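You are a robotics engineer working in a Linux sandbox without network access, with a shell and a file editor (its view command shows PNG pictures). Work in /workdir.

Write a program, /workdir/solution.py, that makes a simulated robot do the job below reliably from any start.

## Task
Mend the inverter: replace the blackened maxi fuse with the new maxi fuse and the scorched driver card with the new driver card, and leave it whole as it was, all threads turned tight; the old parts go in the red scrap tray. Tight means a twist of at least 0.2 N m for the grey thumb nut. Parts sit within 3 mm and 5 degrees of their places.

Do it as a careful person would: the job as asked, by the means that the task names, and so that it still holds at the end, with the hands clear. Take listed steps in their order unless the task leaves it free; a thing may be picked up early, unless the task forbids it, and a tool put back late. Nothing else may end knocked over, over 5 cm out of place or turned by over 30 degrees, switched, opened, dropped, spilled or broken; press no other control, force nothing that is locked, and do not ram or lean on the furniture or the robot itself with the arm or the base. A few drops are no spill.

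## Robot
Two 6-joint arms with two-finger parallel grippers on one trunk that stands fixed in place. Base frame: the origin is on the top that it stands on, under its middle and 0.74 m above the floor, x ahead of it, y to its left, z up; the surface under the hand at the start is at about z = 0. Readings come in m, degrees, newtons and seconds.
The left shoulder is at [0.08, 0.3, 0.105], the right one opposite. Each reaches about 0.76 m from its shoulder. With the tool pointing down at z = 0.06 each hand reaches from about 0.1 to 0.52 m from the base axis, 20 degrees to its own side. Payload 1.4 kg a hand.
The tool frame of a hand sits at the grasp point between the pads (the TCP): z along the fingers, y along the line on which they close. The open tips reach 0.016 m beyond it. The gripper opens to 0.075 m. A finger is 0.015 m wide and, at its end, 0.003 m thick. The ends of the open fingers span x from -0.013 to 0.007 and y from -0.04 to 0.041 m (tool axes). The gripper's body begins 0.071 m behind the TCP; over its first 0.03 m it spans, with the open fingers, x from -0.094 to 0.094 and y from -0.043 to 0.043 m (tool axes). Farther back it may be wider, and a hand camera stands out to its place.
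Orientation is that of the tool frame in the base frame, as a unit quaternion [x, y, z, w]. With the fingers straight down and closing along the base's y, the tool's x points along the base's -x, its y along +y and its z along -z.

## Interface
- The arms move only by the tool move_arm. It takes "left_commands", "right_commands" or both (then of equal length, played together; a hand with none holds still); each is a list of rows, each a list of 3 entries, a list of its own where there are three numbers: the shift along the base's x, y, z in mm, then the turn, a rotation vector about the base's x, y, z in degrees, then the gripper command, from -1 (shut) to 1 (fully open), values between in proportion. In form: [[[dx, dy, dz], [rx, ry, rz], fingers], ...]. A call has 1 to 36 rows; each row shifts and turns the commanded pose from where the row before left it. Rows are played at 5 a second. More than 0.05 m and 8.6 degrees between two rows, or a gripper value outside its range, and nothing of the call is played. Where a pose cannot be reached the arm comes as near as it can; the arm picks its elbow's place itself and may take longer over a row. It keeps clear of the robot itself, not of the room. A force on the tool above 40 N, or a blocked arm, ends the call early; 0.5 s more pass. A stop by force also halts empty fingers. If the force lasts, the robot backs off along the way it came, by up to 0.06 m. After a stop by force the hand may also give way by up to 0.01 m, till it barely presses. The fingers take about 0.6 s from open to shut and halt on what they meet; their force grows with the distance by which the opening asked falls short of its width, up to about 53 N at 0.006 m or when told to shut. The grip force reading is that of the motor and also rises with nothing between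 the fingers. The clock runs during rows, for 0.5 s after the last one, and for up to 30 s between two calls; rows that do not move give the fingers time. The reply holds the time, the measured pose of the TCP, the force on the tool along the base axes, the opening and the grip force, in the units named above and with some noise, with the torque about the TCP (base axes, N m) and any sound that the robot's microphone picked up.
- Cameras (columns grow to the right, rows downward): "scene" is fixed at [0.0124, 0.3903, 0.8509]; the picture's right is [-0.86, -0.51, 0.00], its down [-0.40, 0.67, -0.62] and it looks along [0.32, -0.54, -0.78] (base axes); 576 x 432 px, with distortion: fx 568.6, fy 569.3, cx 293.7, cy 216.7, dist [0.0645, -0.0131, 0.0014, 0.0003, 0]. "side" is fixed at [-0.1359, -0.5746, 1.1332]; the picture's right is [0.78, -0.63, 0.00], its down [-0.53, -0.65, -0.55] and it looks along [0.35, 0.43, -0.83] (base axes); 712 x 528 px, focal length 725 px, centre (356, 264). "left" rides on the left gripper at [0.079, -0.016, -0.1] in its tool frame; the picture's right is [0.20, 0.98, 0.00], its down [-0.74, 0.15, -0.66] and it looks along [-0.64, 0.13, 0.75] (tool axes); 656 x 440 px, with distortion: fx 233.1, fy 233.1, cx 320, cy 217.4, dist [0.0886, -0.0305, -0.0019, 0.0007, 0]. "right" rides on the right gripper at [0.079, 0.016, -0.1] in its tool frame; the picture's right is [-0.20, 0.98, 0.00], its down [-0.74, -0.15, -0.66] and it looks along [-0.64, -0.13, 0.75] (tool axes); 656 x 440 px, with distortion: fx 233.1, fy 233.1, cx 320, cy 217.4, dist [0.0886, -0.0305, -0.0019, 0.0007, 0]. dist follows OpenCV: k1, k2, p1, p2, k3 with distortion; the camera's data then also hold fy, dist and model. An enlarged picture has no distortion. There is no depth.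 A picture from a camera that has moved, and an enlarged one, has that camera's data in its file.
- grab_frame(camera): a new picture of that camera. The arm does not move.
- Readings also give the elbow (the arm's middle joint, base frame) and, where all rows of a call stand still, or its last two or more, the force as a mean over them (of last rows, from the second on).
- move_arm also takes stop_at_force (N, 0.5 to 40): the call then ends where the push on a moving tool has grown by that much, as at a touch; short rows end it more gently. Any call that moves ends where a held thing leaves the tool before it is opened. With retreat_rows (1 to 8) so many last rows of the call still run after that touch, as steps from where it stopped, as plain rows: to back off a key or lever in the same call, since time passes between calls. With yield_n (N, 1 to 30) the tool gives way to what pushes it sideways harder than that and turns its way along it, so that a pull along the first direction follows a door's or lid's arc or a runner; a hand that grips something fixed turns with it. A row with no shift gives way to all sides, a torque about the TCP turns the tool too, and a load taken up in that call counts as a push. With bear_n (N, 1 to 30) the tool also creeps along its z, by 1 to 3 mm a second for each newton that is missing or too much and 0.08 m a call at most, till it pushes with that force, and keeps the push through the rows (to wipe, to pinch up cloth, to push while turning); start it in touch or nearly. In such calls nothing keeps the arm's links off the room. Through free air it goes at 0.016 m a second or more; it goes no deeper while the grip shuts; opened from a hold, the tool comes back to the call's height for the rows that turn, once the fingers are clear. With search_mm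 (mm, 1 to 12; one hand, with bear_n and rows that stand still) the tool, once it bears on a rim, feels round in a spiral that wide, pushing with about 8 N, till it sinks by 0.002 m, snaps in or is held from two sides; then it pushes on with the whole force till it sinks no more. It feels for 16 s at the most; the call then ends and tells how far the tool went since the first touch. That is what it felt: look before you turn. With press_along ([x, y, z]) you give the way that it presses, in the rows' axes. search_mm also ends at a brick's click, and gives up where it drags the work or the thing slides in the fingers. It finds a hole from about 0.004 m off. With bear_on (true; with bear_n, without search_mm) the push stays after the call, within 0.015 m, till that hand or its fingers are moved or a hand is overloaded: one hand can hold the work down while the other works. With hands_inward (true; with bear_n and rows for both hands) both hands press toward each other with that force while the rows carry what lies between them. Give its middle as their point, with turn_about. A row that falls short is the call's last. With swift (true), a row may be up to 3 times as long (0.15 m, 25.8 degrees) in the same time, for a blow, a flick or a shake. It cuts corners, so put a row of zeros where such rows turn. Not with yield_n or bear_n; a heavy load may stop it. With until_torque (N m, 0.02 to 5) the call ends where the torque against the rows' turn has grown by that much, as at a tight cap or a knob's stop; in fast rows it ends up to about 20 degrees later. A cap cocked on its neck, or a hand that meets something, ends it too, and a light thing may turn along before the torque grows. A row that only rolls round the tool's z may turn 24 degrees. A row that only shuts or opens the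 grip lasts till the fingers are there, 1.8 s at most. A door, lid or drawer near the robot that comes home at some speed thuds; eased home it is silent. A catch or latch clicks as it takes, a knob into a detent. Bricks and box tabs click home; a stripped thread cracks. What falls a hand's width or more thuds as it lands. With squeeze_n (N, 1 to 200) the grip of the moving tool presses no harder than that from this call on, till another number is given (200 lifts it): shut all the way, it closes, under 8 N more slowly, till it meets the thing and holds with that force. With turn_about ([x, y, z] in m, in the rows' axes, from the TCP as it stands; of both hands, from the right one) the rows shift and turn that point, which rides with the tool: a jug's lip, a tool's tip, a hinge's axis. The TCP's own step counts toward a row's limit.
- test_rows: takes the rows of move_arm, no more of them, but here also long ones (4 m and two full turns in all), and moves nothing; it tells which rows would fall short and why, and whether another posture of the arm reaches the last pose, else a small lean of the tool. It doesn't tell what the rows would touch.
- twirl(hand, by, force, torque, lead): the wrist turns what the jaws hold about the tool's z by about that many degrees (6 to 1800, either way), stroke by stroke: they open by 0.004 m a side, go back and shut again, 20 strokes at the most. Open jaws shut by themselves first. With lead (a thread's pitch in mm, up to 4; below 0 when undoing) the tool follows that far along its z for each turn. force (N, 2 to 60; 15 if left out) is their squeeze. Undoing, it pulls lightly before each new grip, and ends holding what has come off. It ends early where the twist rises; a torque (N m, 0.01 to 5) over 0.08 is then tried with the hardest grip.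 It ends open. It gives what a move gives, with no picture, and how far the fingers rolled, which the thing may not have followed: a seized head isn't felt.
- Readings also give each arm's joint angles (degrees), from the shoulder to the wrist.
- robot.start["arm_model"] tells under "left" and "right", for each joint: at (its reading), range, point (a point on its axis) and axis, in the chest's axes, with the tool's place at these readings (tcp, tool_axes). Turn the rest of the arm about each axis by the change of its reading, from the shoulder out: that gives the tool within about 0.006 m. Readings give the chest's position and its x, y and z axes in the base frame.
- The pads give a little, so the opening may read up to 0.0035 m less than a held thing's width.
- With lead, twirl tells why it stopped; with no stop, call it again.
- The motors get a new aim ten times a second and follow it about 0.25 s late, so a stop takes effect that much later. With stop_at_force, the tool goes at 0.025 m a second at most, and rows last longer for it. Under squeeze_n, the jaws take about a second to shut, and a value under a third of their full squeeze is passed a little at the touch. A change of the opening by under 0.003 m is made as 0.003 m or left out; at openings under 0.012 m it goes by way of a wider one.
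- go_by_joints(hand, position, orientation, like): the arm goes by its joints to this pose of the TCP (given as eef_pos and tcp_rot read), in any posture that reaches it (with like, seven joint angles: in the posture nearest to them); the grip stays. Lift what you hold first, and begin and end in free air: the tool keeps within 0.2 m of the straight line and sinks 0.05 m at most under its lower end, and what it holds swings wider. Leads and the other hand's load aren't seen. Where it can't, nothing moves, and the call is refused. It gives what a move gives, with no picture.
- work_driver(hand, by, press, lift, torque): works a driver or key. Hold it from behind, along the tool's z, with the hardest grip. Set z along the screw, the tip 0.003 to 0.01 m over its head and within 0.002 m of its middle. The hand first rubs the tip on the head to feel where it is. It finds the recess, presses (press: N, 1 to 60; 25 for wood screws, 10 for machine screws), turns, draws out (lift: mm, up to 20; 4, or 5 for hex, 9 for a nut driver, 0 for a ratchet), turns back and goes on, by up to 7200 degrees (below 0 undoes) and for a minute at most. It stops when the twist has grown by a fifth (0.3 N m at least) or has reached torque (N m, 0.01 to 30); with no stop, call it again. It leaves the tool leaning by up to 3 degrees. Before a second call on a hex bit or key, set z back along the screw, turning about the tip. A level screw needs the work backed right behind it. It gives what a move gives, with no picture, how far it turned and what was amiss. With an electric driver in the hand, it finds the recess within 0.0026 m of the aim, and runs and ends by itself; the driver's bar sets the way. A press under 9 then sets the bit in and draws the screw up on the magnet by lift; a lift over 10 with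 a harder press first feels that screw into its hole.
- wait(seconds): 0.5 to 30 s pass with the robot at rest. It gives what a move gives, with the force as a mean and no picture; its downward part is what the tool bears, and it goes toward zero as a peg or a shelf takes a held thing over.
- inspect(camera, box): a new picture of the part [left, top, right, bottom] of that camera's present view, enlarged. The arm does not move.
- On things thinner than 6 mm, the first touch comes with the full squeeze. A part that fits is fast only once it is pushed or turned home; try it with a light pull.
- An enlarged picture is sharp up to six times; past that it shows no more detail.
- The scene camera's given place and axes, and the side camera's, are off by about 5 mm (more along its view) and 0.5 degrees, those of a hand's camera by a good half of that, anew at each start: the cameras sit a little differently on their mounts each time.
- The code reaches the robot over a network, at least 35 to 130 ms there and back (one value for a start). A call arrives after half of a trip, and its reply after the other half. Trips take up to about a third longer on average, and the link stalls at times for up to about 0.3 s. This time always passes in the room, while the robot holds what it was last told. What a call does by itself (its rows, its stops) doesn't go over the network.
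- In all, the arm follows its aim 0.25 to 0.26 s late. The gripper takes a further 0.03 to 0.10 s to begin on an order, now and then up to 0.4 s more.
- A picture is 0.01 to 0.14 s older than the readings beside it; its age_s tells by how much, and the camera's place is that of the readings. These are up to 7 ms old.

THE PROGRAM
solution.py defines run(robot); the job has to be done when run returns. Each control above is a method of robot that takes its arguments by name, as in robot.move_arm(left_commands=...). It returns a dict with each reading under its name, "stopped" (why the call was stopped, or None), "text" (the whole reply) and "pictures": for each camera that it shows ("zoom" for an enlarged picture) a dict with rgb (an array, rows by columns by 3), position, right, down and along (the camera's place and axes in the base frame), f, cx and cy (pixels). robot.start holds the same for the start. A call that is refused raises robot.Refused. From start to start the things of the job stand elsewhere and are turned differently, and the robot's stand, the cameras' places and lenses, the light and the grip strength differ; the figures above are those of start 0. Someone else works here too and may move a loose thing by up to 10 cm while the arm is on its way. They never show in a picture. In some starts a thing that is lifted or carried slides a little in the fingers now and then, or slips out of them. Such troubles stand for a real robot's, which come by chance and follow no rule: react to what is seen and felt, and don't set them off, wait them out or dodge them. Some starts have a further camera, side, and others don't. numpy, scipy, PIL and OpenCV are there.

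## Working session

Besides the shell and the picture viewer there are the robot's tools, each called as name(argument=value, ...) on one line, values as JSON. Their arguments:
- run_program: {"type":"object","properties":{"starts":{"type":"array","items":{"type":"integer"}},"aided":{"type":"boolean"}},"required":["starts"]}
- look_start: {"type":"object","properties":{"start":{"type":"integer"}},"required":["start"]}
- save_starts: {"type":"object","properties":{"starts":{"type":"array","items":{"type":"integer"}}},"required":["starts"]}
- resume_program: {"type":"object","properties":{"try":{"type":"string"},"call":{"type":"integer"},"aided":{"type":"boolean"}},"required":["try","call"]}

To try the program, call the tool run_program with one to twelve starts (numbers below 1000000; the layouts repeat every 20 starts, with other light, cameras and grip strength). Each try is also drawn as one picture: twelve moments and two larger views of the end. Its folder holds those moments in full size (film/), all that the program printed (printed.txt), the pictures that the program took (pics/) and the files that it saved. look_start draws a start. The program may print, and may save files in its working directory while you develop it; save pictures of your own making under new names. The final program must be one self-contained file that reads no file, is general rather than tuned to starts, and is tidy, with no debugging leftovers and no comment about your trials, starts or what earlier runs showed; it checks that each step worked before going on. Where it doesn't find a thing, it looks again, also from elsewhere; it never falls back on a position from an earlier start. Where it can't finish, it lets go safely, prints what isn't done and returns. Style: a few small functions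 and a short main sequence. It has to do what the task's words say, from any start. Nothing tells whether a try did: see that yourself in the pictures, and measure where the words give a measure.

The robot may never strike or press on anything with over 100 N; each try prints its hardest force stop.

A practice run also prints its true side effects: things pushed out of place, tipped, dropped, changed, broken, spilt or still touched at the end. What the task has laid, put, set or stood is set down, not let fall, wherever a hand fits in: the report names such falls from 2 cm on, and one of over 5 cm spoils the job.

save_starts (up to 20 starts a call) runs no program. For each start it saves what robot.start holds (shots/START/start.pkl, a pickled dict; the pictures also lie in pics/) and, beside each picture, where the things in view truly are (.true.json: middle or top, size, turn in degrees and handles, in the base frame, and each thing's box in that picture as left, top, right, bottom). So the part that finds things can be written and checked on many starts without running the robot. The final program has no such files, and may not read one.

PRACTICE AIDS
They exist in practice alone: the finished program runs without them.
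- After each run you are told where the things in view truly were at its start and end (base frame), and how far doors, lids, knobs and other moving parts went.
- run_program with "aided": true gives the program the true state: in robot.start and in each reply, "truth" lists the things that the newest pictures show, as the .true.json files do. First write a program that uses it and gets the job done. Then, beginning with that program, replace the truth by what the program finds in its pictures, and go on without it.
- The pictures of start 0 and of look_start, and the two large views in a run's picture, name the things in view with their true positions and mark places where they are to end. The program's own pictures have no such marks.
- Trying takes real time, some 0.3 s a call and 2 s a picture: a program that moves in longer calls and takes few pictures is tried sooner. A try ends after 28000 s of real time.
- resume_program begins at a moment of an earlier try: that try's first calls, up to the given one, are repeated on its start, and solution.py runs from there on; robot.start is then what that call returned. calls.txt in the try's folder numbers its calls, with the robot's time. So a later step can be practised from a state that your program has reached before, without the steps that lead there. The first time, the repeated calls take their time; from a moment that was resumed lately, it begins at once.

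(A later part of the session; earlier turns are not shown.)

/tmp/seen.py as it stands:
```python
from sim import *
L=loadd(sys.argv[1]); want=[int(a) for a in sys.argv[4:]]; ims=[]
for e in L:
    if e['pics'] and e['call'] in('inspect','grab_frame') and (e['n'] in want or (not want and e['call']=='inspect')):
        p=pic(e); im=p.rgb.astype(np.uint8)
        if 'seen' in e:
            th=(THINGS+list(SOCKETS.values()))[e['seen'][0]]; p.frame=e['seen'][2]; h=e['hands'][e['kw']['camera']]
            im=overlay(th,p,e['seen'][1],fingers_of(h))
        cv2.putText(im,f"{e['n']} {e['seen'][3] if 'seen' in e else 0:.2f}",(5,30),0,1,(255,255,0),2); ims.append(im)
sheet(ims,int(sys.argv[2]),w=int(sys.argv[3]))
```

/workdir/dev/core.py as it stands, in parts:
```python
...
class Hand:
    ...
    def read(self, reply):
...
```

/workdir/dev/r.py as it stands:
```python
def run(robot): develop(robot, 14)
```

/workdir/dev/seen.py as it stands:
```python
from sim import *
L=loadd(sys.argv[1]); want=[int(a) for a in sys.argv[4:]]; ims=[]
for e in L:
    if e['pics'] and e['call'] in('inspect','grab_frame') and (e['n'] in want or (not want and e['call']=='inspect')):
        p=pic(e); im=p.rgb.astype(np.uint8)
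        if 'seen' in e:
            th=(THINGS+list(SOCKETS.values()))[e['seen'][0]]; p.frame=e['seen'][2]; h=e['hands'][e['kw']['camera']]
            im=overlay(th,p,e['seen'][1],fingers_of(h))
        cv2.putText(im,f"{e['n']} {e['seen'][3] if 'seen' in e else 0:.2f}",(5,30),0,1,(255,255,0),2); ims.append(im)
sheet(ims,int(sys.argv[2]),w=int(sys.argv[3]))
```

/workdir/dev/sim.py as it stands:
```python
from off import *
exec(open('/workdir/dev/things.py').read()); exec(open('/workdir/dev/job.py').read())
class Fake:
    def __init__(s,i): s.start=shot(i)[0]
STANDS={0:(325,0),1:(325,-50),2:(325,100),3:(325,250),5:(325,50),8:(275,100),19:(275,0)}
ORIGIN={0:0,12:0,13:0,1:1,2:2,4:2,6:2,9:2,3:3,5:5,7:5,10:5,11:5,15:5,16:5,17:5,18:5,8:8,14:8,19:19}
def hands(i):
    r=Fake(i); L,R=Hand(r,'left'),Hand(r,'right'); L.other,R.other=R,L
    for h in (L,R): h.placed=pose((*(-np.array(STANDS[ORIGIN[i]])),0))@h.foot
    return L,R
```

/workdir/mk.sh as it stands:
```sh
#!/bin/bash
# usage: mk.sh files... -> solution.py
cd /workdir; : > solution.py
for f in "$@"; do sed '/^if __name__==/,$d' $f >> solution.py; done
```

```bash
cd /workdir && sed -n 1,360p dev/job.py
```

```text
ROOM = [box((0, 0), (900, 900), -7), box((50, 0), (162, 382), 2), box((330, 0), (90, 300), 99),
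        box((0, -770), (900, 100), 900), Solid(block(200, 200, 900, 250) + (235, 625, 0))]
FIXTURES = ([box((x, y), half, 22) for x in (-62, 177) for y, half in ((-165, (9, 19)), (-240, (5, 25)))]
            + [box((138, 245), (35, 50), 20), box((0, 5), (63, 104), 32), box((27, 0), (22, 75), 52)]
            + [box(pin, (4, 4), 72) for pin in PINS])
PILLARS = [box(stud, (4, 4), 87) for stud in STUDS]
PARKING = {COVER: (-12, 245, 82), GUARD: (138, 245, 28)}


def obstacles(*apart):
    return [thing for thing in ROOM + FIXTURES + PILLARS + THINGS if thing not in apart]


def aloft(hand, frame):
    return hand.eased(shifted(frame, Z * max(0, SAFE - frame[2, 3])))

# ---------------------------------------------------------------- looking


def withdraw(hand):
    """Park an arm beside its end of the board."""
    foot = hand.placed[:3, 3]
    aside = max(0, hand.side * foot[1] + (440 if hand.side > 0 else 285))
    place = foot + (max(205 ** 2 - aside ** 2, 70 ** 2) ** .5, -hand.side * aside, 45)
    if norm(hand.place - place) > 40:
        hand.travel(tool(place, hand.bearing(place), 10))


def see(hand, thing, spread, tries=8):
    """Look closely for a thing near the pose that it is thought to have, and correct that pose."""
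    picture = hand.zoom(thing.place, (.5 * norm(thing.size) + 2.5 * max(spread[:3])) * (2 if thing in NUTS else 1))
    screens = hand.fingers(hand.true())
    if hand.other.load is thing:
        screens += hand.other.fingers(thing.frame @ inv(hand.other.held))
    if hand.load not in (None, thing):
        screens += [apply(hand.load.frame, solid.points) for solid in hand.load.body + hand.load.trim]
    frame, score = thing.track(picture, thing.frame, spread, screens, tries)
    if score > .3:
        thing.frame = frame
        if hand.load is thing:
            hand.held = inv(hand.true()) @ frame
    return score > .3


def hover(hand, place):
    """Look down on a place, with the board in view if that can be; whether the hand has room to do so."""
    toward = heading(np.array([110, np.clip(place[1], -250, 250), 0]) - place)
    heights = (SAFE, SAFE + 20) if hand.load else (place[2] + 70, place[2] + 100, SAFE + 20)
    outward = turn(Z * hand.bearing(place)) @ X
    frames = [(abs(wrap(yaw - toward)) / 30 + height / 25 + out / 10, hand.eased(tool((*(place + out * outward)[:2], height), yaw)))
              for yaw in hand.bearing(place) + np.arange(-100, 101, 20) for height in heights for out in (0, 50)]
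    try:
        _, (frame, _) = hand.choose([(cost, 75, [frame, aloft(hand, frame)]) for cost, frame in frames], obstacles(hand.load), 20)
    except NoRoom:
        return False
    if not hand.load:
        hand.opening(75)
    hand.travel(frame)
    hand.locate()
    return True


def views(hand):
    """Pictures of the table: from the hand where it is, from the fixed cameras, and from the hand at other places."""
    yield hand.picture()
    for name in ('scene', 'side'):
        if name in hand.robot.start['pictures']:
            picture = Picture(hand.robot.grab_frame(camera=name)['pictures'][name])
            picture.frame = hand.base @ picture.frame
            yield picture
    for x, y in ((-60, -200), (-200, -140), (-150, -380), (20, -380), (-260, -260), (-120, 0), (60, -60)):
        if hover(hand, np.array([x, y * hand.side, 80])):
            yield hand.picture()


def sightings(hand, thing):
    """Places where a thing may lie: where it was last, then wherever a patch of its colour and size shows."""
    if thing.place[2] > -20:
        yield thing.place
    area = np.prod(np.sort(thing.size)[1:])
    for picture in views(hand):
        for rim in patches(picture, thing.colour(picture), thing.height + 6):
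            place = np.r_[rim.mean(0), thing.height + 6]
            if .12 < cv2.contourArea(rim) / area < 2.5 and -385 < place[0] < 225:
                yield place


def find(hand, thing):
    """Find how a loose thing lies."""
    tried = []
    for place in sightings(hand, thing):
        if all(norm(place - other) > 25 for other in tried) and len(tried) < 10 and hover(hand, place):
            tried.append(place)
            frame, score = thing.lying(hand.zoom(place, .5 * norm(thing.size) + 22), place)
            if score > .4:
                thing.frame = frame
                return
    raise Failed(f'the {thing.name} is not to be seen')

# ---------------------------------------------------------------- taking and setting down


def close_on(hand, thing, width, opening=0):
    hand.jaws(opening)
    if abs(hand.width - width + .8) > 2.5:
        raise Failed(f'the fingers have missed the {thing.name}')
    hand.load, hand.held, hand.span = thing, inv(hand.true()) @ thing.frame, hand.width


def release(hand, by=18):
    hand.load = None
    hand.jaws(hand.width + by)


def check_load(hand):
    if hand.load and hand.width < hand.span - 2.5:
        thing, hand.load = hand.load, None
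        thing.frame = shifted(thing.frame, Z * (thing.height + 8 - thing.place[2]))
        raise Failed(f'the {thing.name} has slipped from the fingers')


def come_down(hand, grip, over=18):
    hand.glide(shifted(grip, Z * over))
    hand.settle(shifted(grip, Z * over), 1, 1.2)
    hand.glide(grip, 5)


def reach_for(hand, thing, grip, opening, back=30.):
    """Bring the open fingers round a thing, after looking from close by that it is still there."""
    hand.opening(opening)
    hand.travel(shifted(grip, Z * back))
    hand.locate()
    before, middle = thing.frame, thing.place
    if not see(hand, thing, [5, 5, 5, 3, 3, 3]) or norm(thing.place - middle) > 15:
        thing.frame = before
        return False
    yaw = angles(thing.frame[:3, :3] @ before[:3, :3].T)[2] * (thing not in NUTS)
    come_down(hand, pose(thing.place, turn(Z * yaw)) @ shifted(grip, -middle))
    return True


def take(hand, thing, grips):
    """Grip a loose thing. grips(hand, thing) gives the ways to do so, as (cost, opening, poses, width)."""
    for _ in range(4):
        if hand.load is thing:
            return
        opening, (grip, *_), width = hand.choose(grips(hand, thing), obstacles(thing), 6)
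        if reach_for(hand, thing, grip, opening):
            close_on(hand, thing, width)
        else:
            find(hand, thing)
    raise Failed(f'the {thing.name} does not stay in its place')


def carry(hand, frame, over):
    """Carry the load to a height over a pose, then look where the hand is and how the load sits in it."""
    height = max(SAFE, 105 + hand.place[2] - hand.load.lowest(hand.load.frame))
    hand.travel(shifted(frame, Z * over) @ inv(hand.held), height)
    check_load(hand)
    hand.locate()
    return see(hand, hand.load, [3, 3, 3, 3, 3, 3])


def set_down(hand, frame):
    """Set the load down so that it touches what it would touch at a pose."""
    thing = hand.load
    carry(hand, frame, 16)
    target = hand.eased(frame @ inv(hand.held))
    target = shifted(target, Z * (thing.lowest(frame) - thing.lowest(target @ hand.held)))
    hand.settle(shifted(target, Z * 16), 2, 2)
    hand.glide(shifted(target, -Z * 3), 4)
    check_load(hand)
    thing.frame = shifted(frame, (thing.place - apply(frame, thing.middle)) * (X + Y))
    release(hand)
    hand.rise(SAFE)

# ---------------------------------------------------------------- the nuts


def on_knob(top, yaw):
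    """The tool's pose on a nut. Its lean puts the wrist right above the nut."""
    return tool(top - 5 * Z, yaw, 15) @ pose(-8 * Z)


def headings(hand, top):
    """The headings, from least to greatest, through which the hand can turn a nut."""
    def reach(sense):
        return list(itertools.takewhile(lambda yaw: hand.room(on_knob(top, yaw)) > 4, hand.bearing(top) + sense * np.arange(0, 130, 2)))[-1]
    return reach(-1), reach(1)


def stroke(hand, top, start, end, grip=on_knob(0 * Z, 0)):
    return [hand.joints(pose(top, turn(Z * yaw)) @ grip) for yaw in np.linspace(start, end, int(abs(end - start) / 21) + 2)[1:]]


def nearest(hands, place):
    hand = min(hands, key=lambda hand: norm(place - hand.placed[:3, 3]))
    withdraw(hand.other)
    return hand


def comes_free(hand):
    """Pull lightly; whether what the fingers hold comes along."""
    height = hand.place[2]
    hand.push(6 * Z)
    free = hand.place[2] > height + 4.5 and hand.squeeze > 8
    hand.let_up()
    return free


def free_spot(hand, nut):
    reserved = [box(PARKING[thing], thing.size[:2] / 2 + 25, 60) for thing in PARKING]
    options = []
    for x, y in itertools.product((118, 150, 90, -92), range(-364, 365, 28)):
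        top = np.array((x, y, 25.))
        if min(thing.distance(top) for thing in obstacles(nut, *ROOM) + reserved) > 30:
            options.append((norm(top - (118, nut.seat[1, 3], 25)) / 25, 46, [on_knob(top, hand.bearing(top))], top))
    return hand.choose(options, obstacles(nut, *ROOM[:2]), 12)[-1]


def round_nut(hand, top, yaw):
    """Bring the open fingers round a nut that is on its stud."""
    hand.opening(44)
    hand.travel(on_knob(top + 40 * Z, hand.bearing(top)))
    hand.locate()
    hand.swing(on_knob(top + 24 * Z, yaw))
    hand.locate()
    come_down(hand, on_knob(top, yaw), 24)


def unscrew(hands, nut):
    top = nut.frame[:3, 3].copy()
    hand = nearest(hands, top)
    first, last = headings(hand, top)
    round_nut(hand, top, first)
    for _ in range(20):
        hand.settle(on_knob(top, first), 1.8, 2.5)
        hand.jaws(22)
        top[2] = min(top[2] + (last - first) / 360, 103.5)
        hand.follow(stroke(hand, top, first, last), swift=True)
        if top[2] > 102 and comes_free(hand):
            break
        hand.jaws(44)
        hand.follow(stroke(hand, top, last, first), swift=True)
    else:
        raise Failed('a nut does not come off')
    nut.frame = hand.true() @ inv(on_knob(0 * Z, 0))
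    close_on(hand, nut, 25.8, 20)
    hand.rise(SAFE)
    spot = free_spot(hand, nut)
    set_down(hand, pose(spot, turn(Z * hand.bearing(spot))))


def by_knob(hand, nut):
    top = nut.frame[:3, 3]
    for turned in range(-90, 91, 15):
        grip = on_knob(top, hand.bearing(top) + turned)
        yield abs(turned) / 30, 44, [grip, aloft(hand, grip)], 25.8


def twisting(hand, top, yaw):
    """The twist, in N m beyond the joints' friction, with which the hand is turning a nut tight."""
    rates = hand.joints(on_knob(top, yaw - .5)) - hand.joints(on_knob(top, yaw + .5))
    return (STIFFNESS * rates) @ (hand.command - hand.q - np.where(rates > 0, hand.band[1], hand.band[0]))


def start_thread(hand, nut):
    """Put the held nut on its stud and turn it till the thread holds it."""
    top = nut.seat[:3, 3] + 7 * Z
    first, last = headings(hand, top)
    hand.held = inv(hand.true()) @ pose(nut.frame[:3, 3], (hand.true() @ inv(on_knob(0 * Z, 0)))[:3, :3])
    carry(hand, pose(top, turn(Z * hand.bearing(top))), 20)
    grip = shifted(on_knob(0 * Z, 0), -(on_knob(0 * Z, 0) @ hand.held)[:3, 3])
    for offset in ((0, 0, 0), (0, 0, 0), (2, 0, 0), (-2, 0, 0), (0, 2, 0), (0, -2, 0)):
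        hand.rise(top[2] + 15)
        above = pose(top + offset + 8 * Z, turn(Z * last)) @ grip
        hand.swing(shifted(above, 6 * Z))
        hand.locate()
        hand.glide(above, 4)
        hand.settle(above, .6, 1)
        hand.glide(shifted(above, -9 * Z), 2)
        hand.push(-4 * Z)
        hand.follow(stroke(hand, top + offset, last, first, grip), -4 * Z)
        hand.let_up()
        check_load(hand)
        if not comes_free(hand):
            release(hand, 19)
            nut.frame = pose(top - Z)
            return
    raise Failed('a nut does not take its thread')


def tighten(hand, nut):
    """Run a nut down with a grip that slips once it seats, then turn it tight."""
    top = nut.frame[:3, 3].copy()
    first, last = headings(hand, top)
    for _ in range(20):
        hand.follow(stroke(hand, top, first, last), swift=True)
        hand.settle(on_knob(top, last), 1.8, 2.5)
        hand.jaws(23.5)
        top[2] = max(top[2] - (last - first) / 360, nut.seat[2, 3])
        hand.follow(stroke(hand, top, last, first), swift=True)
        twist = twisting(hand, top, first)
        show(hand, f'twist {twist:.2f}')
        hand.let_up()
        hand.jaws(44)
        if twist > .2:
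            break
    else:
        raise Failed('a nut does not run down')
    middle = hand.bearing(top) + 20
    hand.follow(stroke(hand, top, first, middle), swift=True)
    hand.settle(on_knob(top, middle), 1, 2)
    hand.jaws(20)
    for yaw in np.arange(middle - 2, first, -2):
        hand.follow(stroke(hand, top, yaw + 2, yaw))
        show(hand, f'twist {twisting(hand, top, yaw):.2f}')
        if twisting(hand, top, yaw) > .45:
            break
    else:
        raise Failed('a nut does not come tight')
    hand.let_up()
    hand.jaws(44)
    nut.frame = nut.seat
    hand.rise(SAFE)


def screw_on(hands, nut):
    hand = nearest(hands, nut.seat[:3, 3])
    if norm((nut.place - nut.seat[:3, 3])[:2]) > 8 or hand.load:
        take(hand, nut, by_knob)
        start_thread(hand, nut)
    tighten(hand, nut)

# ---------------------------------------------------------------- the cover and the guard


def by_handle(hand, thing):
    """Ways to grip the cover or the guard, so that it reaches both its seat and its parking place."""
    width, depth = (16, 0) if thing is COVER else (13.5, 7.5)
    for yaw, pitch in itertools.product((-90, 90), range(0, 41, 5)):
        grip = tool(Z * depth, yaw, pitch)
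        frames = [thing.frame, thing.seat, shifted(thing.seat, Z * 68), pose(PARKING[thing]), pose(PARKING[thing] + 60 * Z)]
        yield abs(pitch - 12) / 10, width + 20, [frame @ grip for frame in frames], width


def lift_off(hand, thing):
    withdraw(hand.other)
    take(hand, thing, by_handle)
    hand.locate()
    see(hand, thing, [2, 2, 2, 1, 1, 1], 2)
    hand.glide(shifted(hand.true(), Z * (68 if thing is COVER else 45)), 5)
    set_down(hand, pose(PARKING[thing]))


def put_back(hand, thing):
    withdraw(hand.other)
    take(hand, thing, by_handle)
    carry(hand, thing.seat, 66 if thing is COVER else 22)
```

```bash
cd /workdir && sed -n 361,700p dev/job.py; cat dev/dbg.py
```

```text
    hand.settle(shifted(thing.seat, Z * (66 if thing is COVER else 22)) @ inv(hand.held), 1, .7)
    for offset in ((0, 0, 0), (0, 0, 0), (2, 0, 0), (-2, 0, 0), (0, 2, 0), (0, -2, 0)):
        hand.glide(shifted(thing.seat, Z * 13) @ inv(hand.held), 5)
        hand.locate()
        see(hand, thing, [2, 2, 2, 1, 1, 1], 2)
        target = shifted(thing.seat, offset) @ inv(hand.held)
        hand.settle(shifted(target, Z * 13), .5, .5)
        hand.glide(shifted(target, -2 * Z), 2)
        hand.push(-5 * Z)
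        check_load(hand)
        show(hand, f'on {untwist(inv(thing.seat) @ thing.frame)}')
        if thing.frame[2, 3] < thing.seat[2, 3] + 2.5:
            hand.let_up()
            release(hand)
            hand.rise(SAFE + 10)
            return
    raise Failed(f'the {thing.name} does not go on')

# ---------------------------------------------------------------- the old parts


def upright(hand, pitch):
    """The tool's pose on the faces of a standing part, in the part's frame."""
    return tool(-6 * Z, 90 * hand.side, pitch) @ pose(-8 * Z)


def from_own_side(hand, grip, opening):
    """Bring the open fingers round something in the chassis, keeping to the hand's own side of it."""
    hand.opening(opening)
    hand.travel(tool((grip[0, 3], grip[1, 3] - 70 * hand.side, SAFE), 90 * hand.side, 8))
    hand.locate()
    hand.glide(shifted(grip, Z * (SAFE - 15 - grip[2, 3])))
    hand.locate()
    come_down(hand, grip, 32)
    hand.settle(grip, 1.2, 2)


def hold_down(hand, keep_off):
    """Grip the stud on the hand's own side, and press the chassis against the board and its stops."""
    stud = np.array((-51, -86 * hand.side, 73))
    holds = [(abs(pitch - 45) / 10, 26, [tool(stud, 90 * hand.side, pitch) @ pose(-8 * Z)]) for pitch in range(25, 61, 5)]
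    opening, (grip,) = hand.choose(holds, obstacles(*PILLARS) + keep_off, 25)
    from_own_side(hand, grip, opening)
    hand.jaws(0)
    if not 2 < hand.width < 12:
        raise Failed('the fingers have missed the stud')


def pull_out(hand, part):
    """Pull a part from its socket while the other hand holds the chassis."""
    holder, opening = hand.other, part.size[0] + 15
    grip = part.seat @ upright(hand, 12 if part is OLD_FUSE else 40)
    way = Z + (apply(grip, -TOOL) - grip[:3, 3]) / norm(TOOL)
    way, links = way / way[2], hand.joints(grip)
    sprung = hand.true(links + hand.strain(links, 23 * way))
    withdraw(hand)
    hold_down(holder, hand.solids(grip, opening) + hand.solids(sprung, opening))
    from_own_side(hand, grip, opening)
    close_on(hand, part, part.size[0] - .4)
    holder.push(np.array((0, 17 * holder.side, -20)))
    for force in range(19, 36, 4):
        hand.push(force * way)
        if part.frame[2, 3] > part.seat[2, 3] + 12 and abs(hand.force[2]) < 10:
            break
    else:
        hand.relax()
        release(hand)
        part.frame = part.seat
    holder.relax()
    holder.jaws(26)
    hand.rise(105)
    holder.glide(holder.true() @ pose(-40 * Z))
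    withdraw(holder)
    check_load(hand)
    if not hand.load:
        raise Failed(f'the {part.name} does not come out')


def tray_places(hand):
    """Ways to lay the load in the tray; the cheapest leave it lying low, beside what is there already."""
    part = hand.load
    for along, turned, pitch, lean in itertools.product((-26, 26), range(-90, 91, 30), (10, 30, 50), (0, -30, 30)):
        spot = apply(TRAY.frame, along * X)
        frame = hand.eased(tool((*spot[:2], 45), hand.bearing(spot) + turned, pitch) @ pose(rotation=turn(X * lean))) @ hand.held
        frame = shifted(frame, np.r_[(spot - apply(frame, part.middle))[:2], 12 - part.lowest(frame)])
        taken = any(norm((other.place - spot)[:2]) < 25 for other in (OLD_FUSE, OLD_CARD) if other is not part)
        grip = frame @ inv(hand.held)
        yield apply(frame, part.middle)[2] / 3 + abs(turned) / 90 + 5 * taken, hand.width + 18, [grip, aloft(hand, grip)], frame


def discard(hand):
    part = hand.load
    if not (hover(hand, TRAY.place) and see(hand, TRAY, [6, 6, 3, 1, 1, 6])):
        find(hand, TRAY)
    walls = [Solid(apply(TRAY.frame, block(*half, 0, -25) + side * np.array(middle)))
             for half, middle in (((3, 45), (63, 0, 0)), ((65, 3), (0, 43, 0))) for side in (-1, 1)]
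    set_down(hand, hand.choose(tray_places(hand), obstacles(TRAY, OLD_FUSE, OLD_CARD) + walls)[-1])
    part.frame = part.laid((*part.place[:2], 12 + part.height), 0, part.tilts[0])
    hover(hand, TRAY.place + 50 * Z)
    picture = hand.zoom(TRAY.place, 85)
    floor = apply(TRAY.frame, np.stack(np.broadcast_arrays(np.arange(-58, 59)[:, None], np.arange(-38, 39), -12), -1))
    covered = sample(np.float32(~TRAY.colour(picture)), picture.project(floor))[norm(floor - part.place, axis=2) < 45].sum()
    show(hand, f'covered {covered:.0f}')
    if covered < .35 * part.size[1] * part.size[2]:
        raise Failed(f'the {part.name} is not in the tray')


def scrap(hand, part):
    if part.seated:
        pull_out(hand, part)
    discard(hand)

# ---------------------------------------------------------------- the new parts


def pinches(hand, part, lie=None):
    """Ways to pinch a lying part by its width. The cheapest leave its top ahead and free, as it is handed over."""
    lie, width = part.frame if lie is None else lie, part.size[1]
    spots = (17, 12, 6) if width < 40 else (7,)
    for yaw, (rank, down), pitch, play in itertools.product((0, 180), enumerate(spots), (35, 26, 15, 0, -12, -22), (14, 9)):
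        grip = tool(apply(lie, -Z * down) - 3.5 * Z, heading(lie[:3, 2]) + yaw, pitch) @ pose((-3.5, 0, -16))
        cost = (35 - pitch) / 15 if yaw == rank == 0 and pitch > 20 else 2 + abs(pitch) / 50
        yield cost + rank / 2 + (14 - play) / 8, width + play, [grip, shifted(grip, 30 * Z), aloft(hand, grip)], width - .4


def drag(hand, part):
    """Slide a part into the open with the shut fingertips on its back, and find it there."""
    start, others, options = part.place, obstacles(part, *ROOM[:2]), []
    outward = turn(Z * hand.bearing(start)) @ Y

    def space(place):
        return min(thing.distance(place[None])[0] for thing in others)

    ends = [start + length * turn(Z * way) @ X for length in (50, 80, 115) for way in range(0, 360, 15)]
    ends = [end + Z * (ground(end) - ground(start)) for end in ends
            if ground(end) <= ground(start) and all(space(start + (end - start) * t) > min(space(start), 32) for t in (.2, .5, .8))]
    for end in sorted(ends, key=lambda end: norm(apply(inv(hand.base), end) - (210, -140, 0)) - 4 * min(space(end), 50))[:3]:
        for turned, lean in itertools.product(range(-90, 91, 30), (0, 12, 24, -20)):
            touch = pose(start, turn(outward * lean)) @ tool(0 * Z, hand.bearing(start) + turned) @ pose((-3.5, 0, -16))
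            options.append((len(options) / 100 + abs(lean) / 12, 0, [touch, shifted(touch, end - start), shifted(touch, 30 * Z)]))
    _, (touch, goal, _) = hand.choose(options, others, 6)
    if reach_for(hand, part, shifted(touch, 3 * Z), 0):
        hand.push(-6 * Z)
        way, touch = goal[:3, 3] - touch[:3, 3], hand.true()
        hand.follow([hand.joints(shifted(touch, way * t)) for t in np.linspace(.1, 1, 12)], -6 * Z)
        part.frame = shifted(part.frame, hand.place - touch[:3, 3])
        hand.let_up()
    find(hand, part)


def by_faces(hand, pitch):
    """A grip on a part's faces, in the part's frame, that passes between the fingers that pinch its width."""
    return shifted(upright(hand, pitch), (0, (30 - pitch) / 5, 2.5))


def ready_to_pass(hand):
    """Whether the pinched part's top points ahead and leaves the other hand's fingers room."""
    part = hand.load
    if part is FUSE and hand.held[2, 0] > 0:
        hand.held = hand.held @ pose(rotation=turn(Z * 180))
        hand.bring_load()
    grip = part.frame @ by_faces(hand.other, 12)
    edges = np.vstack([Solid(points).wires(2)[:, :3] for points in hand.fingers(grip, part.size[0] + 11)])
    return hand.held[0, 2] < -.75 and min(Solid(points).distance(edges).min() for points in hand.fingers(hand.true())) > 0


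def better_place(hand, part):
    """A pose in which to lay the held part, so that it can be pinched the right way."""
    options, tilt = [], min(part.tilts + [-tilt for tilt in part.tilts], key=lambda tilt: abs(np.sin(np.radians(tilt)) + part.frame[2, 0]))
    for x, y in itertools.product(range(130, 331, 25), range(-300, 1, 30)):
        spot = apply(hand.base, (x, y, 0))
        spot[2] = ground(spot) + part.height
        if abs(spot[0] + 122) > 35 and min(thing.distance(spot) for thing in obstacles(part, *ROOM)) > 38:
            for turned in range(-90, 91, 15):
                lie = part.laid(spot, hand.bearing(spot) + turned + 180 * (tilt < 0), tilt)
                grips = [lie @ inv(hand.held), next(pinches(hand, part, lie))[2][0]]
                cost = norm([x - 220, y + 160]) / 100 + abs(turned) / 100
                options.append((cost, hand.width + 18, [shifted(grip, 6 * Z) for grip in grips], lie))
    return hand.choose(options, obstacles(part), 7)[-1]


def pick_up(hand, part):
    for _ in range(5):
        try:
            take(hand, part, pinches)
        except NoRoom:
            drag(hand, part)
            continue
        hand.glide(shifted(hand.true(), 30 * Z), 6)
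        check_load(hand)
        if ready_to_pass(hand):
            return
        set_down(hand, better_place(hand, part))
    raise Failed(f'the {part.name} cannot be taken the right way')


def hand_over(giver, taker):
    """Pass a part from a pinch by its width to a grip by its faces."""
    part = giver.load
    giver.travel(giver.base @ tool((175, -50, 120), 100, 30 + np.degrees(np.arcsin(giver.held[2, 2]))))
    check_load(giver)
    see(giver, part, [3, 1, 3, 1, 6, 1], 4)
    opening = part.size[0] + 11
    options = [(abs(pitch - 12) / 10, opening, [part.frame @ shifted(by_faces(taker, pitch), back * Z) for back in (0, 60)], pitch)
               for pitch in range(12, 37, 6)]
    grip = by_faces(taker, taker.choose(options, obstacles(part))[-1])
    taker.opening(opening)
    taker.travel(part.frame @ shifted(grip, 60 * Z), 170)
    for back, spread, tries in ((60, 10, 30), (26, 4, 10), (16, 2, 4), (0, 2, 4)):
        taker.glide(part.frame @ shifted(grip, back * Z), max(4, back / 4))
        if not see(taker, part, [spread] * 3 + [min(spread, 4)] * 3, tries):
            raise Failed(f'the {part.name} is not seen in the other hand')
        if back < 20:
            taker.settle(part.frame @ shifted(grip, back * Z), 1, 1.5)
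    close_on(taker, part, part.size[0] - .4)
    release(giver)
    giver.glide(giver.true() @ pose(-50 * Z))
    withdraw(giver)


def over_socket(hand, part, offset):
    """Bring the held part's tip onto the mouth of its socket; returns the pose that it has when it is home."""
    socket = SOCKETS[part]
    depth = socket.seat[2, 3] - part.lowest(part.seat)
    hand.glide(shifted(part.seat, Z * (depth + 7)) @ inv(hand.held), 5)
    see(hand, socket, [2, 2, .4, .3, .3, 1], 0)
    home = socket.frame @ inv(socket.seat) @ part.seat
    target = shifted(home, offset) @ inv(hand.held)
    hand.settle(shifted(target, Z * (depth + 7)), .5, .8)
    hand.glide(shifted(target, Z * depth), 2)
    return home


def plug(hand, part):
    """Push the held part home in its socket, and try it with a light pull."""
    socket = SOCKETS[part]
    carry(hand, part.seat, 30)
    for offset in ((0, 0, 0), (0, 0, 0), (0, 2, 0), (0, -2, 0), (1.5, 0, 0), (-1.5, 0, 0), (0, 4, 0), (0, -4, 0)):
        home = over_socket(hand, part, offset)
        show(hand, f'at {untwist(inv(home) @ part.frame)} {truth(hand.robot, part.name[4:])}')
        for force in (6, 11, 16, 21, 26):
            hand.push(-force * Z)
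            show(hand, f'in {untwist(inv(home) @ part.frame)} {truth(hand.robot, part.name[4:])}')
            sunk = socket.frame[2, 3] - part.lowest(part.frame)
            if part.frame[2, 3] < home[2, 3] + 1.5 and force > 16 or sunk < 2.5 and force > 6:
                break
        hand.let_up()
        check_load(hand)
        see(hand, part, [2, 2, 2, 2, 1, 1])
        if part.frame[2, 3] < home[2, 3] + 2.5 and not comes_free(hand):
            release(hand, 10)
            part.frame = part.seat
            hand.rise(SAFE)
            return
        ray, sunk = apply(part.frame, -30 * Z) - (hand.true() @ hand.mount)[:3, 3], socket.frame[2, 3] - part.lowest(part.frame)
        if abs(sunk) < 3:
            hand.held = inv(hand.true()) @ shifted(part.frame, ray * sunk / ray[2])
    raise Failed(f'the {part.name} does not go in')


def fit_new(left, right, part):
    if left.load is not part:
        withdraw(left)
        pick_up(right, part)
        hand_over(right, left)
    plug(left, part)

# ---------------------------------------------------------------- the start


def get_ready(robot):
    """Find the board, and calibrate each hand's camera and joints on it."""
    board, _, count = find_board(Picture(robot.start['pictures']['scene']))
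    left, right = Hand(robot, 'left'), Hand(robot, 'right')
    for hand, other in ((left, right), (right, left)):
        hand.placed, hand.other = inv(board) @ hand.foot, other
    for hand, y in ((left, 260), (right, -470)):
        for x, yaw in ((-20, 0), (30, 30), (-50, -30), (60, -30)):
            hand.travel(tool((x, y, 135), yaw))
            if hand.calibrate():
                break
        hand.opening(75)
        hand.swing(tool((0, -240 * hand.side, 150), 10 * hand.side))
        hand.locate()
    return left, right


def survey(hand):
    withdraw(hand.other)
    for thing in (TRAY, FUSE, CARD):
        find(hand, thing)


def recover(hand):
    """Bring a hand back into free air after a step has failed."""
    hand.relax()
    if not hand.load and hand.squeeze > 5:
        hand.jaws(hand.width + 14)
    hand.rise(SAFE)


def attempt(hands, step, *arguments):
    """Do a step, and again from where things stand if it fails; whether it worked."""
    for _ in range(4):
        try:
            step(*arguments)
            return True
        except Failed as trouble:
            print(f'Trouble: {trouble}.')
            for hand in sorted(hands, key=lambda hand: -hand.place[2]):
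                with contextlib.suppress(Failed):
                    recover(hand)
    return False


def plan(left, right):
    for thing in (FUSE, CARD):
        thing.frame = TRAY.seat
    return [('look round', survey, right),
            *[('take a nut off', unscrew, (left, right), nut) for nut in NUTS],
            ('take the cover off', lift_off, left, COVER),
            ('take the guard off', lift_off, left, GUARD),
            ('scrap the old fuse', scrap, left, OLD_FUSE),
            ('fit the new fuse', fit_new, left, right, FUSE),
            ('scrap the old card', scrap, right, OLD_CARD),
            ('fit the new card', fit_new, left, right, CARD),
            ('put the guard back', put_back, left, GUARD),
            ('put the cover back', put_back, left, COVER),
            *[('screw a nut on', screw_on, (left, right), nut) for nut in NUTS]]

# ---- development only
import pickle, time, builtins, traceback, glob
np.set_printoptions(precision=1, suppress=True, linewidth=220)
LOG = []; HANDS = {}; MARKS = {}; JOB = {}; DEPTH = [0]
TRACE = open('trace.txt', 'w', buffering=1)
def print(*a, **k):
    builtins.print(*a, file=TRACE, **k)
    if str(a[0]).startswith('Trouble'): builtins.print(JOB.get('step'), LOG[-1]['n'], *a)
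def say(*a): builtins.print(*a); print(*a)
class Spy:
    def __init__(s, robot):
        s._r = robot; s.start = robot.start; s.Refused = robot.Refused; s.n = 0; s.tag = ''; s.last = robot.start
    def __getattr__(s, name):
        def call(**kw):
            try: r = getattr(s._r, name)(**kw)
            except s.Refused as ex: s.n += 1; print(s.n, 'REFUSED', name, str(ex)[:200]); raise
            s.n += 1
            if 'time' in r: s.last = r
            e = {k: v for k, v in r.items() if k != 'pictures'}
            e['pics'] = {c: dict(p, rgb=cv2.imencode('.png', p['rgb'])[1].tobytes()) for c, p in r.get('pictures', {}).items()}
            e.update(call=name, kw=kw, n=s.n, tag=s.tag, hands={k: dict(true=h.true(), mount=h.mount, q=h.q, width=h.width, command=h.command, band=h.band) for k, h in HANDS.items()})
            x = [l for l in r.get('text', '').split('\n') if l and not l.startswith(('time', 'left_', 'right_', 'chest', 'stops so far', 'hardest')) and 'allow a turn' not in l]
            if x and name not in ('grab_frame', 'inspect'): print(s.n, '!!', name, ' | '.join(x)[:260])
            LOG.append(e)
            return r
        return call
def show(h, note='', target=None):
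    T = h.true(); s = f'{h.robot.n} {note} {h.name[0]} p{T[:3,3]}'
    if target is not None: s += f' e{(T[:3,3]-target[:3,3])}{angles(T[:3,:3]@target[:3,:3].T)}'
    print(s, 'F', h.force, 'lag', h.command - h.q, 'w %.1f' % h.width, h.squeeze)
def thing(robot, name): return [t for t in robot.last.get('truth', []) if name in t['name']]
def truth(robot, name):
    name = {'fuse': 'new maxi', 'card': 'new driver'}.get(name, name)
    return [np.round(1000 * np.array(t.get('centre', t.get('top'))) - JOB['origin'], 1).tolist() + [t['yaw'], t.get('tilt')] for t in thing(robot, name)]
def traced(cls, name, after):
    f = getattr(cls, name)
    def g(s, *a, **k):
        DEPTH[0] += 1
        try: r = f(s, *a, **k)
        finally: DEPTH[0] -= 1
        after(s, r, *a, **k); return r
    setattr(cls, name, g)
traced(Hand, '__init__', lambda h, r, *a: HANDS.update({h.name: h}))
traced(Hand, 'locate', lambda h, r: print(h.robot.n, 'fix', h.name[0], h.count, h.surprise))
traced(Hand, 'calibrate', lambda h, r: print(h.robot.n, 'cal', r, h.cal.round(2).tolist()))
traced(Hand, 'settle', lambda h, r, f, *a, **k: show(h, f'settle {r}', h.eased(f)))
traced(Hand, 'glide', lambda h, r, f, *a, **k: DEPTH[0] or show(h, 'glide', h.eased(f)))
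traced(Hand, 'travel', lambda h, r, f, *a, **k: show(h, 'travel', h.eased(f)))
traced(Hand, 'push', lambda h, r, f, *a, **k: show(h, f'push {np.array(f)}'))
traced(Hand, 'jaws', lambda h, r, w: show(h, f'jaws {w:.0f}'))
traced(Hand, 'choose', lambda h, r, *a, **k: print('chose gap %.1f' % h.gap, r[0], 'yaw %.0f pitch %.0f' % (heading(r[1][0][:3, 1]) - 90, np.degrees(np.arcsin(-r[1][0][2, 0]))), r[1][0][:3, 3], r[2:] if len(r) > 2 and np.ndim(r[2]) < 2 else ''))
def _seen(t, r, picture, f, *a, **k):
    if DEPTH[0]: return
    LOG[-1]['seen'] = ((THINGS + list(SOCKETS.values())).index(t), r[0], picture.frame, r[1], f); f = f if np.ndim(f) == 2 else pose(f)
    print(LOG[-1]['n'], 'seen', t.name, '%.2f' % r[1], untwist(r[0]), 'change', apply(r[0], t.middle) - apply(f, t.middle), angles(r[0][:3, :3] @ f[:3, :3].T))
traced(Thing, 'track', _seen); traced(Thing, 'lying', _seen)
def state():
    ix = lambda t: None if t is None else THINGS.index(t)
    return pickle.dumps(({k: {a: (ix(b) if a == 'load' else b) for a, b in h.__dict__.items() if a not in ('robot', 'lens', 'reply', 'other')} for k, h in HANDS.items()},
                         [{a: b for a, b in t.__dict__.items() if a in ('frame', 'seat')} for t in THINGS], JOB))
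def mark(robot, label=''):
    MARKS[robot.n] = state(); print('==== mark', robot.n, label, 't=%.0f' % robot.last['time'])
def marked(name):
    f = globals()[name]
    def g(h, *a):
        JOB['time'] = h.robot.last['time']; mark(h.robot, name); return f(h, *a)
    globals()[name] = g
for _n in ('plug', 'hand_over', 'discard', 'start_thread', 'tighten'): marked(_n)
def dump(robot):
    MARKS[robot.n] = state(); pickle.dump(LOG, open('log.pkl', 'wb')); pickle.dump(MARKS, open('marks.pkl', 'wb'))
def load_state(robot):
    """Find the mark that matches the resumed moment."""
    t = robot.start['time']; qs = {k: Hand(robot, k).q for k in ('left', 'right')}; found = []
    for d in sorted(glob.glob('/workdir/runs/*/marks.pkl'), reverse=True):
        for n, blob in pickle.load(open(d, 'rb')).items():
            try: hs, ths, job = pickle.loads(blob)
            except ValueError: continue
            if len(hs) == 2 and 'step' in job and job['step'] is not None and 'q' in hs['left']:
                found.append((max(abs(h['q'] - qs[k]).max() for k, h in hs.items()) + abs(job.get('time', 0) - t) / 20, d, n, hs, ths, job))
    miss, d, n, hs, ths, job = min(found, key=lambda f: f[0])
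    say('resumed', d[14:], n, 'miss %.2f' % miss, 'time', t, job['time']); return n, hs, ths, job
def resume(robot):
    n, hs, ths, job = load_state(robot); robot.n = n; JOB.update(job)
    for k in hs:
        h = Hand.__new__(Hand); h.__dict__.update(hs[k]); h.robot = robot; HANDS[k] = h
        h.load = None if h.load is None else THINGS[h.load]
        h.lens = Picture(robot._r.grab_frame(camera=k)['pictures'][k]); robot.n += 1; h.read(robot.start)
    HANDS['left'].other, HANDS['right'].other = HANDS['right'], HANDS['left']
    return ths
def develop(robot, last=99, extra=None):
    robot = Spy(robot)
    try:
        if robot.start['time'] > 1:
            robot.start = dict(robot.start); pics = {}
            for c in ('left', 'right', 'scene'): pics[c] = robot._r.grab_frame(camera=c)['pictures'][c]
            robot.start['pictures'] = pics
            ths = resume(robot); robot.n += 3; L, R = HANDS['left'], HANDS['right']; steps = plan(L, R)
            for t, d in zip(THINGS, ths): t.frame = d['frame']
        else:
            L, R = get_ready(robot); steps = plan(L, R); JOB['step'] = 0
            JOB['origin'] = np.round((-L.base[:3, 3] - 25 * X) / 50) * 50 + 25 * X
        for k in range(JOB['step'], min(last, len(steps))):
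            JOB['step'] = k; JOB['time'] = robot.last['time']; mark(robot, f'step {k} {steps[k][0]}')
            if not attempt((L, R), *steps[k][1:]): raise Failed('gave up')
            JOB['step'] = k + 1
        JOB['time'] = robot.last['time']; mark(robot, 'end')
        if extra: extra(robot, L, R)
        say('done', robot.n, robot.last['time'])
    except Exception as ex:
        print(traceback.format_exc()); say('FAILED step', JOB.get('step'), 'call', robot.n, repr(ex)[:200])
    finally: JOB['time'] = robot.last['time']; dump(robot)
```

```bash
cd /workdir && ./mk.sh dev/core.py dev/things.py dev/job.py dev/dbg.py dev/r.py && python3 -c "import ast;ast.parse(open('solution.py').read())" && ls runs | tail -8
```

```text
019_start19
019_start2
019_start3
020_start19
021_start19
022_start19
023_start19
024_start19
```

resume_program(try="022_start19", call=612, aided=true)

```text
start 19: the program ran to its end; ended at 995 s after 46 calls; force stops 0; side effects: none; picture: runs/025_start19/film.png
truly, at the start (base frame, m): inverter guard middle [0.275, 0.0, 0.069], turned -90.0 degrees; inverter cover middle [0.275, 0.0, 0.067], turned -90.0 degrees; new maxi fuse middle [0.064, -0.123, 0.005], turned 30.0 degrees; new driver card middle [0.16, -0.229, 0.012], turned -122.0 degrees; grey thumb nut middle [0.224, 0.086, 0.088], turned -90.0 degrees; grey thumb nut middle [0.326, 0.086, 0.088], turned -90.0 degrees; grey thumb nut middle [0.223, -0.086, 0.088], turned -90.0 degrees; grey thumb nut middle [0.326, -0.086, 0.088], turned -90.0 degrees; inv scrap top [0.338, -0.172, 0.012], turned -178.0 degrees; red scrap tray middle [0.338, -0.172, 0.021], turned -178.0 degrees; repair kit board middle [0.325, 0.0, 0.011], turned -90.0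 degrees; inverter chassis middle [0.275, 0.006, 0.048], turned -90.0 degrees; inverter leaflet middle [0.593, 0.0, 0.133], turned -90.0 degrees
truly, at the end (base frame, m): inverter guard middle [0.412, 0.246, 0.022], turned -90.0 degrees; inverter cover middle [0.258, 0.247, 0.045], turned -90.0 degrees; new maxi fuse middle [0.251, 0.03, 0.037], turned -90.0 degrees; new driver card middle [0.141, -0.211, 0.02], turned -122.0 degrees; grey thumb nut middle [0.391, 0.084, 0.017], turned -104.0 degrees; grey thumb nut middle [0.424, 0.056, 0.017], turned -116.0 degrees; grey thumb nut middle [0.391, -0.083, 0.017], turned -137.0 degrees; grey thumb nut middle [0.421, -0.059, 0.017], turned -118.0 degrees; blackened maxi fuse middle [0.301, -0.188, 0.017], turned -41.0 degrees; scorched driver card middle [0.365, -0.179, 0.016], turned -173.0 degrees; inv scrap top [0.338, -0.172, 0.012], turned -178.0 degrees; red scrap tray middle [0.338, -0.172, 0.021], turned -178.0 degrees; inverter chassis middle [0.275, 0.007, 0.048], turned -90.0 degrees; repair kit board middle [0.325, 0.0, 0.011], turned -90.0 degrees; inverter leaflet middle [0.593, 0.0, 0.133], turned -90.0 degrees
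resumed 023_start19/marks.pkl 617 miss 0.00 time 937.9 937.9
10 642 Trouble: the right arm was stopped on its way.
10 648 Trouble: the right arm was stopped on its way.
10 654 Trouble: the right arm was stopped on its way.
10 660 Trouble: the right arm was stopped on its way.
FAILED step 10 call 663 Failed('gave up')
```

```bash
cd /workdir && cut -c1-260 runs/025_start19/trace.txt | head -70
```

```text
resumed 023_start19/marks.pkl 617 miss 0.00 time 937.9 937.9
==== mark 622 step 10 fit the new card t=938
chose gap 5.2 0 yaw -257 pitch 0 [-119.5 -222.2   27.3] 
624 travel r p[-120.6 -221.9   59.8] e[-1.2  0.3 -0.6][-0.2  0.4  0.1] F [ 0.5 -0.9  1.8] lag [ 0.1  0.5  0.7 -0.5 -0.4  0.5] w 0.0 39.6
625 fix r 157 [-0.6  1.   1.3 -0.3 -0.2 -0.1]
626 seen new card 0.71 [-135.2 -218.    10.3  -17.   -93.2  -30.7] change [-2.7 -0.4 -0.2] [0.4 0.6 2.6]
627 glide r p[-121.7 -222.3   49.1] e[0.5 0.3 1. ][ 0.3 -0.1  0. ] F [4.4 2.3 2. ] lag [ 0.6 -0.5  0.8 -0.6  0.7 -0.4] w 0.0 40.5
629 settle True r p[-121.9 -222.7   48.5] e[ 0.4 -0.   0.4][ 0.3 -0.2  0.4] F [1.6 2.7 2. ] lag [ 0.3 -0.4  0.6 -0.4  0.4 -0.4] w 0.0 40.3
630 glide r p[-123.5 -224.    32.2] e[-1.3 -1.3  2.1][-0.3  0.1  0.2] F [ 0.7 -1.   4.3] lag [ 0.1  0.6  0.8 -1.4 -0.5  0.5] w 0.0 39.7
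631 push [-0. -0. -6.] r p[-124.1 -223.2   31.7] F [ 1.  -1.2  8.6] lag [-0.   0.8  1.5 -1.6 -1.5  0.4] w 0.0 40.5
chose gap 20.0 75 yaw 1 pitch 0 [-122.9 -147.9   75.1] 
636 travel r p[-123.6 -147.2   75.6] e[-0.8  0.7  0.6][ 0.2 -0.1 -0. ] F [ 0.7 -1.2  1.7] lag [ 0.   0.9  0.6 -0.5  0.3  0.3] w 74.8 0.1
637 fix r 146 [ 1.2 -0.7 -0.1  0.5 -0.4  0.3]
638 seen new card 0.48 [-143.7 -202.9    7.6  -99.6   33.9  116. ] change [ -7.7 -64.   16.4] [-99.6  33.9 116. ]
chose gap 4.9 59.0 yaw -214 pitch -22 [-145.6 -201.6   16.7] (np.float64(49.6),)
641 !! move_arm right hand out of reach, approached as far as the arm can: row 5 (row 5: the arm would meet the robot's body; short by 0.013 m and 1.0 degrees)
Trouble: the right arm was stopped on its way.
645 glide r p[-147.1 -201.2  135.2] e[-1.3  1.  -2.8][0.2 1.3 0.6] F [ 2.2 -1.4 -3.3] lag [ 0.9 -0.3 -1.   1.4  1.5  2. ] w 58.6 0.0
chose gap 4.9 59.0 yaw -214 pitch -22 [-145.6 -201.6   16.7] (np.float64(49.6),)
647 !! move_arm right hand out of reach, approached as far as the arm can: row 5 (row 5: the arm would meet the robot's body; short by 0.013 m and 1.0 degrees)
Trouble: the right arm was stopped on its way.
651 glide r p[-145.6 -200.8  135.5] e[-2.1  1.8 -2.5][0.1 1.1 0.6] F [ 0.1  0.2 -3.5] lag [ 0.5 -0.7 -0.8  1.3  1.5  1.6] w 58.6 0.0
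chose gap 4.9 59.0 yaw -214 pitch -22 [-145.6 -201.6   16.7] (np.float64(49.6),)
653 !! move_arm right hand out of reach, approached as far as the arm can: row 5 (row 5: the arm would meet the robot's body; short by 0.012 m and 1.0 degrees)
Trouble: the right arm was stopped on its way.
657 glide r p[-147.8 -200.3  135.2] e[-2.4  1.4 -2.8][-0.   1.2  0.6] F [ 1.8 -0.1 -3.1] lag [ 0.4 -0.7 -0.9  1.3  1.6  1.6] w 58.6 0.1
chose gap 4.9 59.0 yaw -214 pitch -22 [-145.6 -201.6   16.7] (np.float64(49.6),)
659 !! move_arm right hand out of reach, approached as far as the arm can: row 5 (row 5: the arm would meet the robot's body; short by 0.013 m and 1.0 degrees)
Trouble: the right arm was stopped on its way.
663 glide r p[-145.8 -201.9  135.6] e[-1.1  0.9 -2.4][0.1 1.1 0.5] F [ 2.  -0.9 -2.1] lag [ 0.8 -0.4 -0.9  1.2  1.4  1.8] w 58.6 0.1
Traceback (most recent call last):
  File "solution.py", line 1658, in develop
    if not attempt((L, R), *steps[k][1:]): raise Failed('gave up')
                                           ^^^^^^^^^^^^^^^^^^^^^^^
<run_path>.Failed: gave up

FAILED step 10 call 663 Failed('gave up')
```

```bash
cd /workdir && export PYTHONPATH=$PYTHONPATH:/workdir/dev && python3 dev/seen.py 025_start19 2 800 && ls runs/025_start19/film | head -20
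```

```text
00_938s.png
01_938s.png
02_938s.png
03_938s.png
04_938s.png
05_938s.png
06_988s.png
07_988s.png
08_988s.png
09_988s.png
10_995s.png
11_995s.png
```

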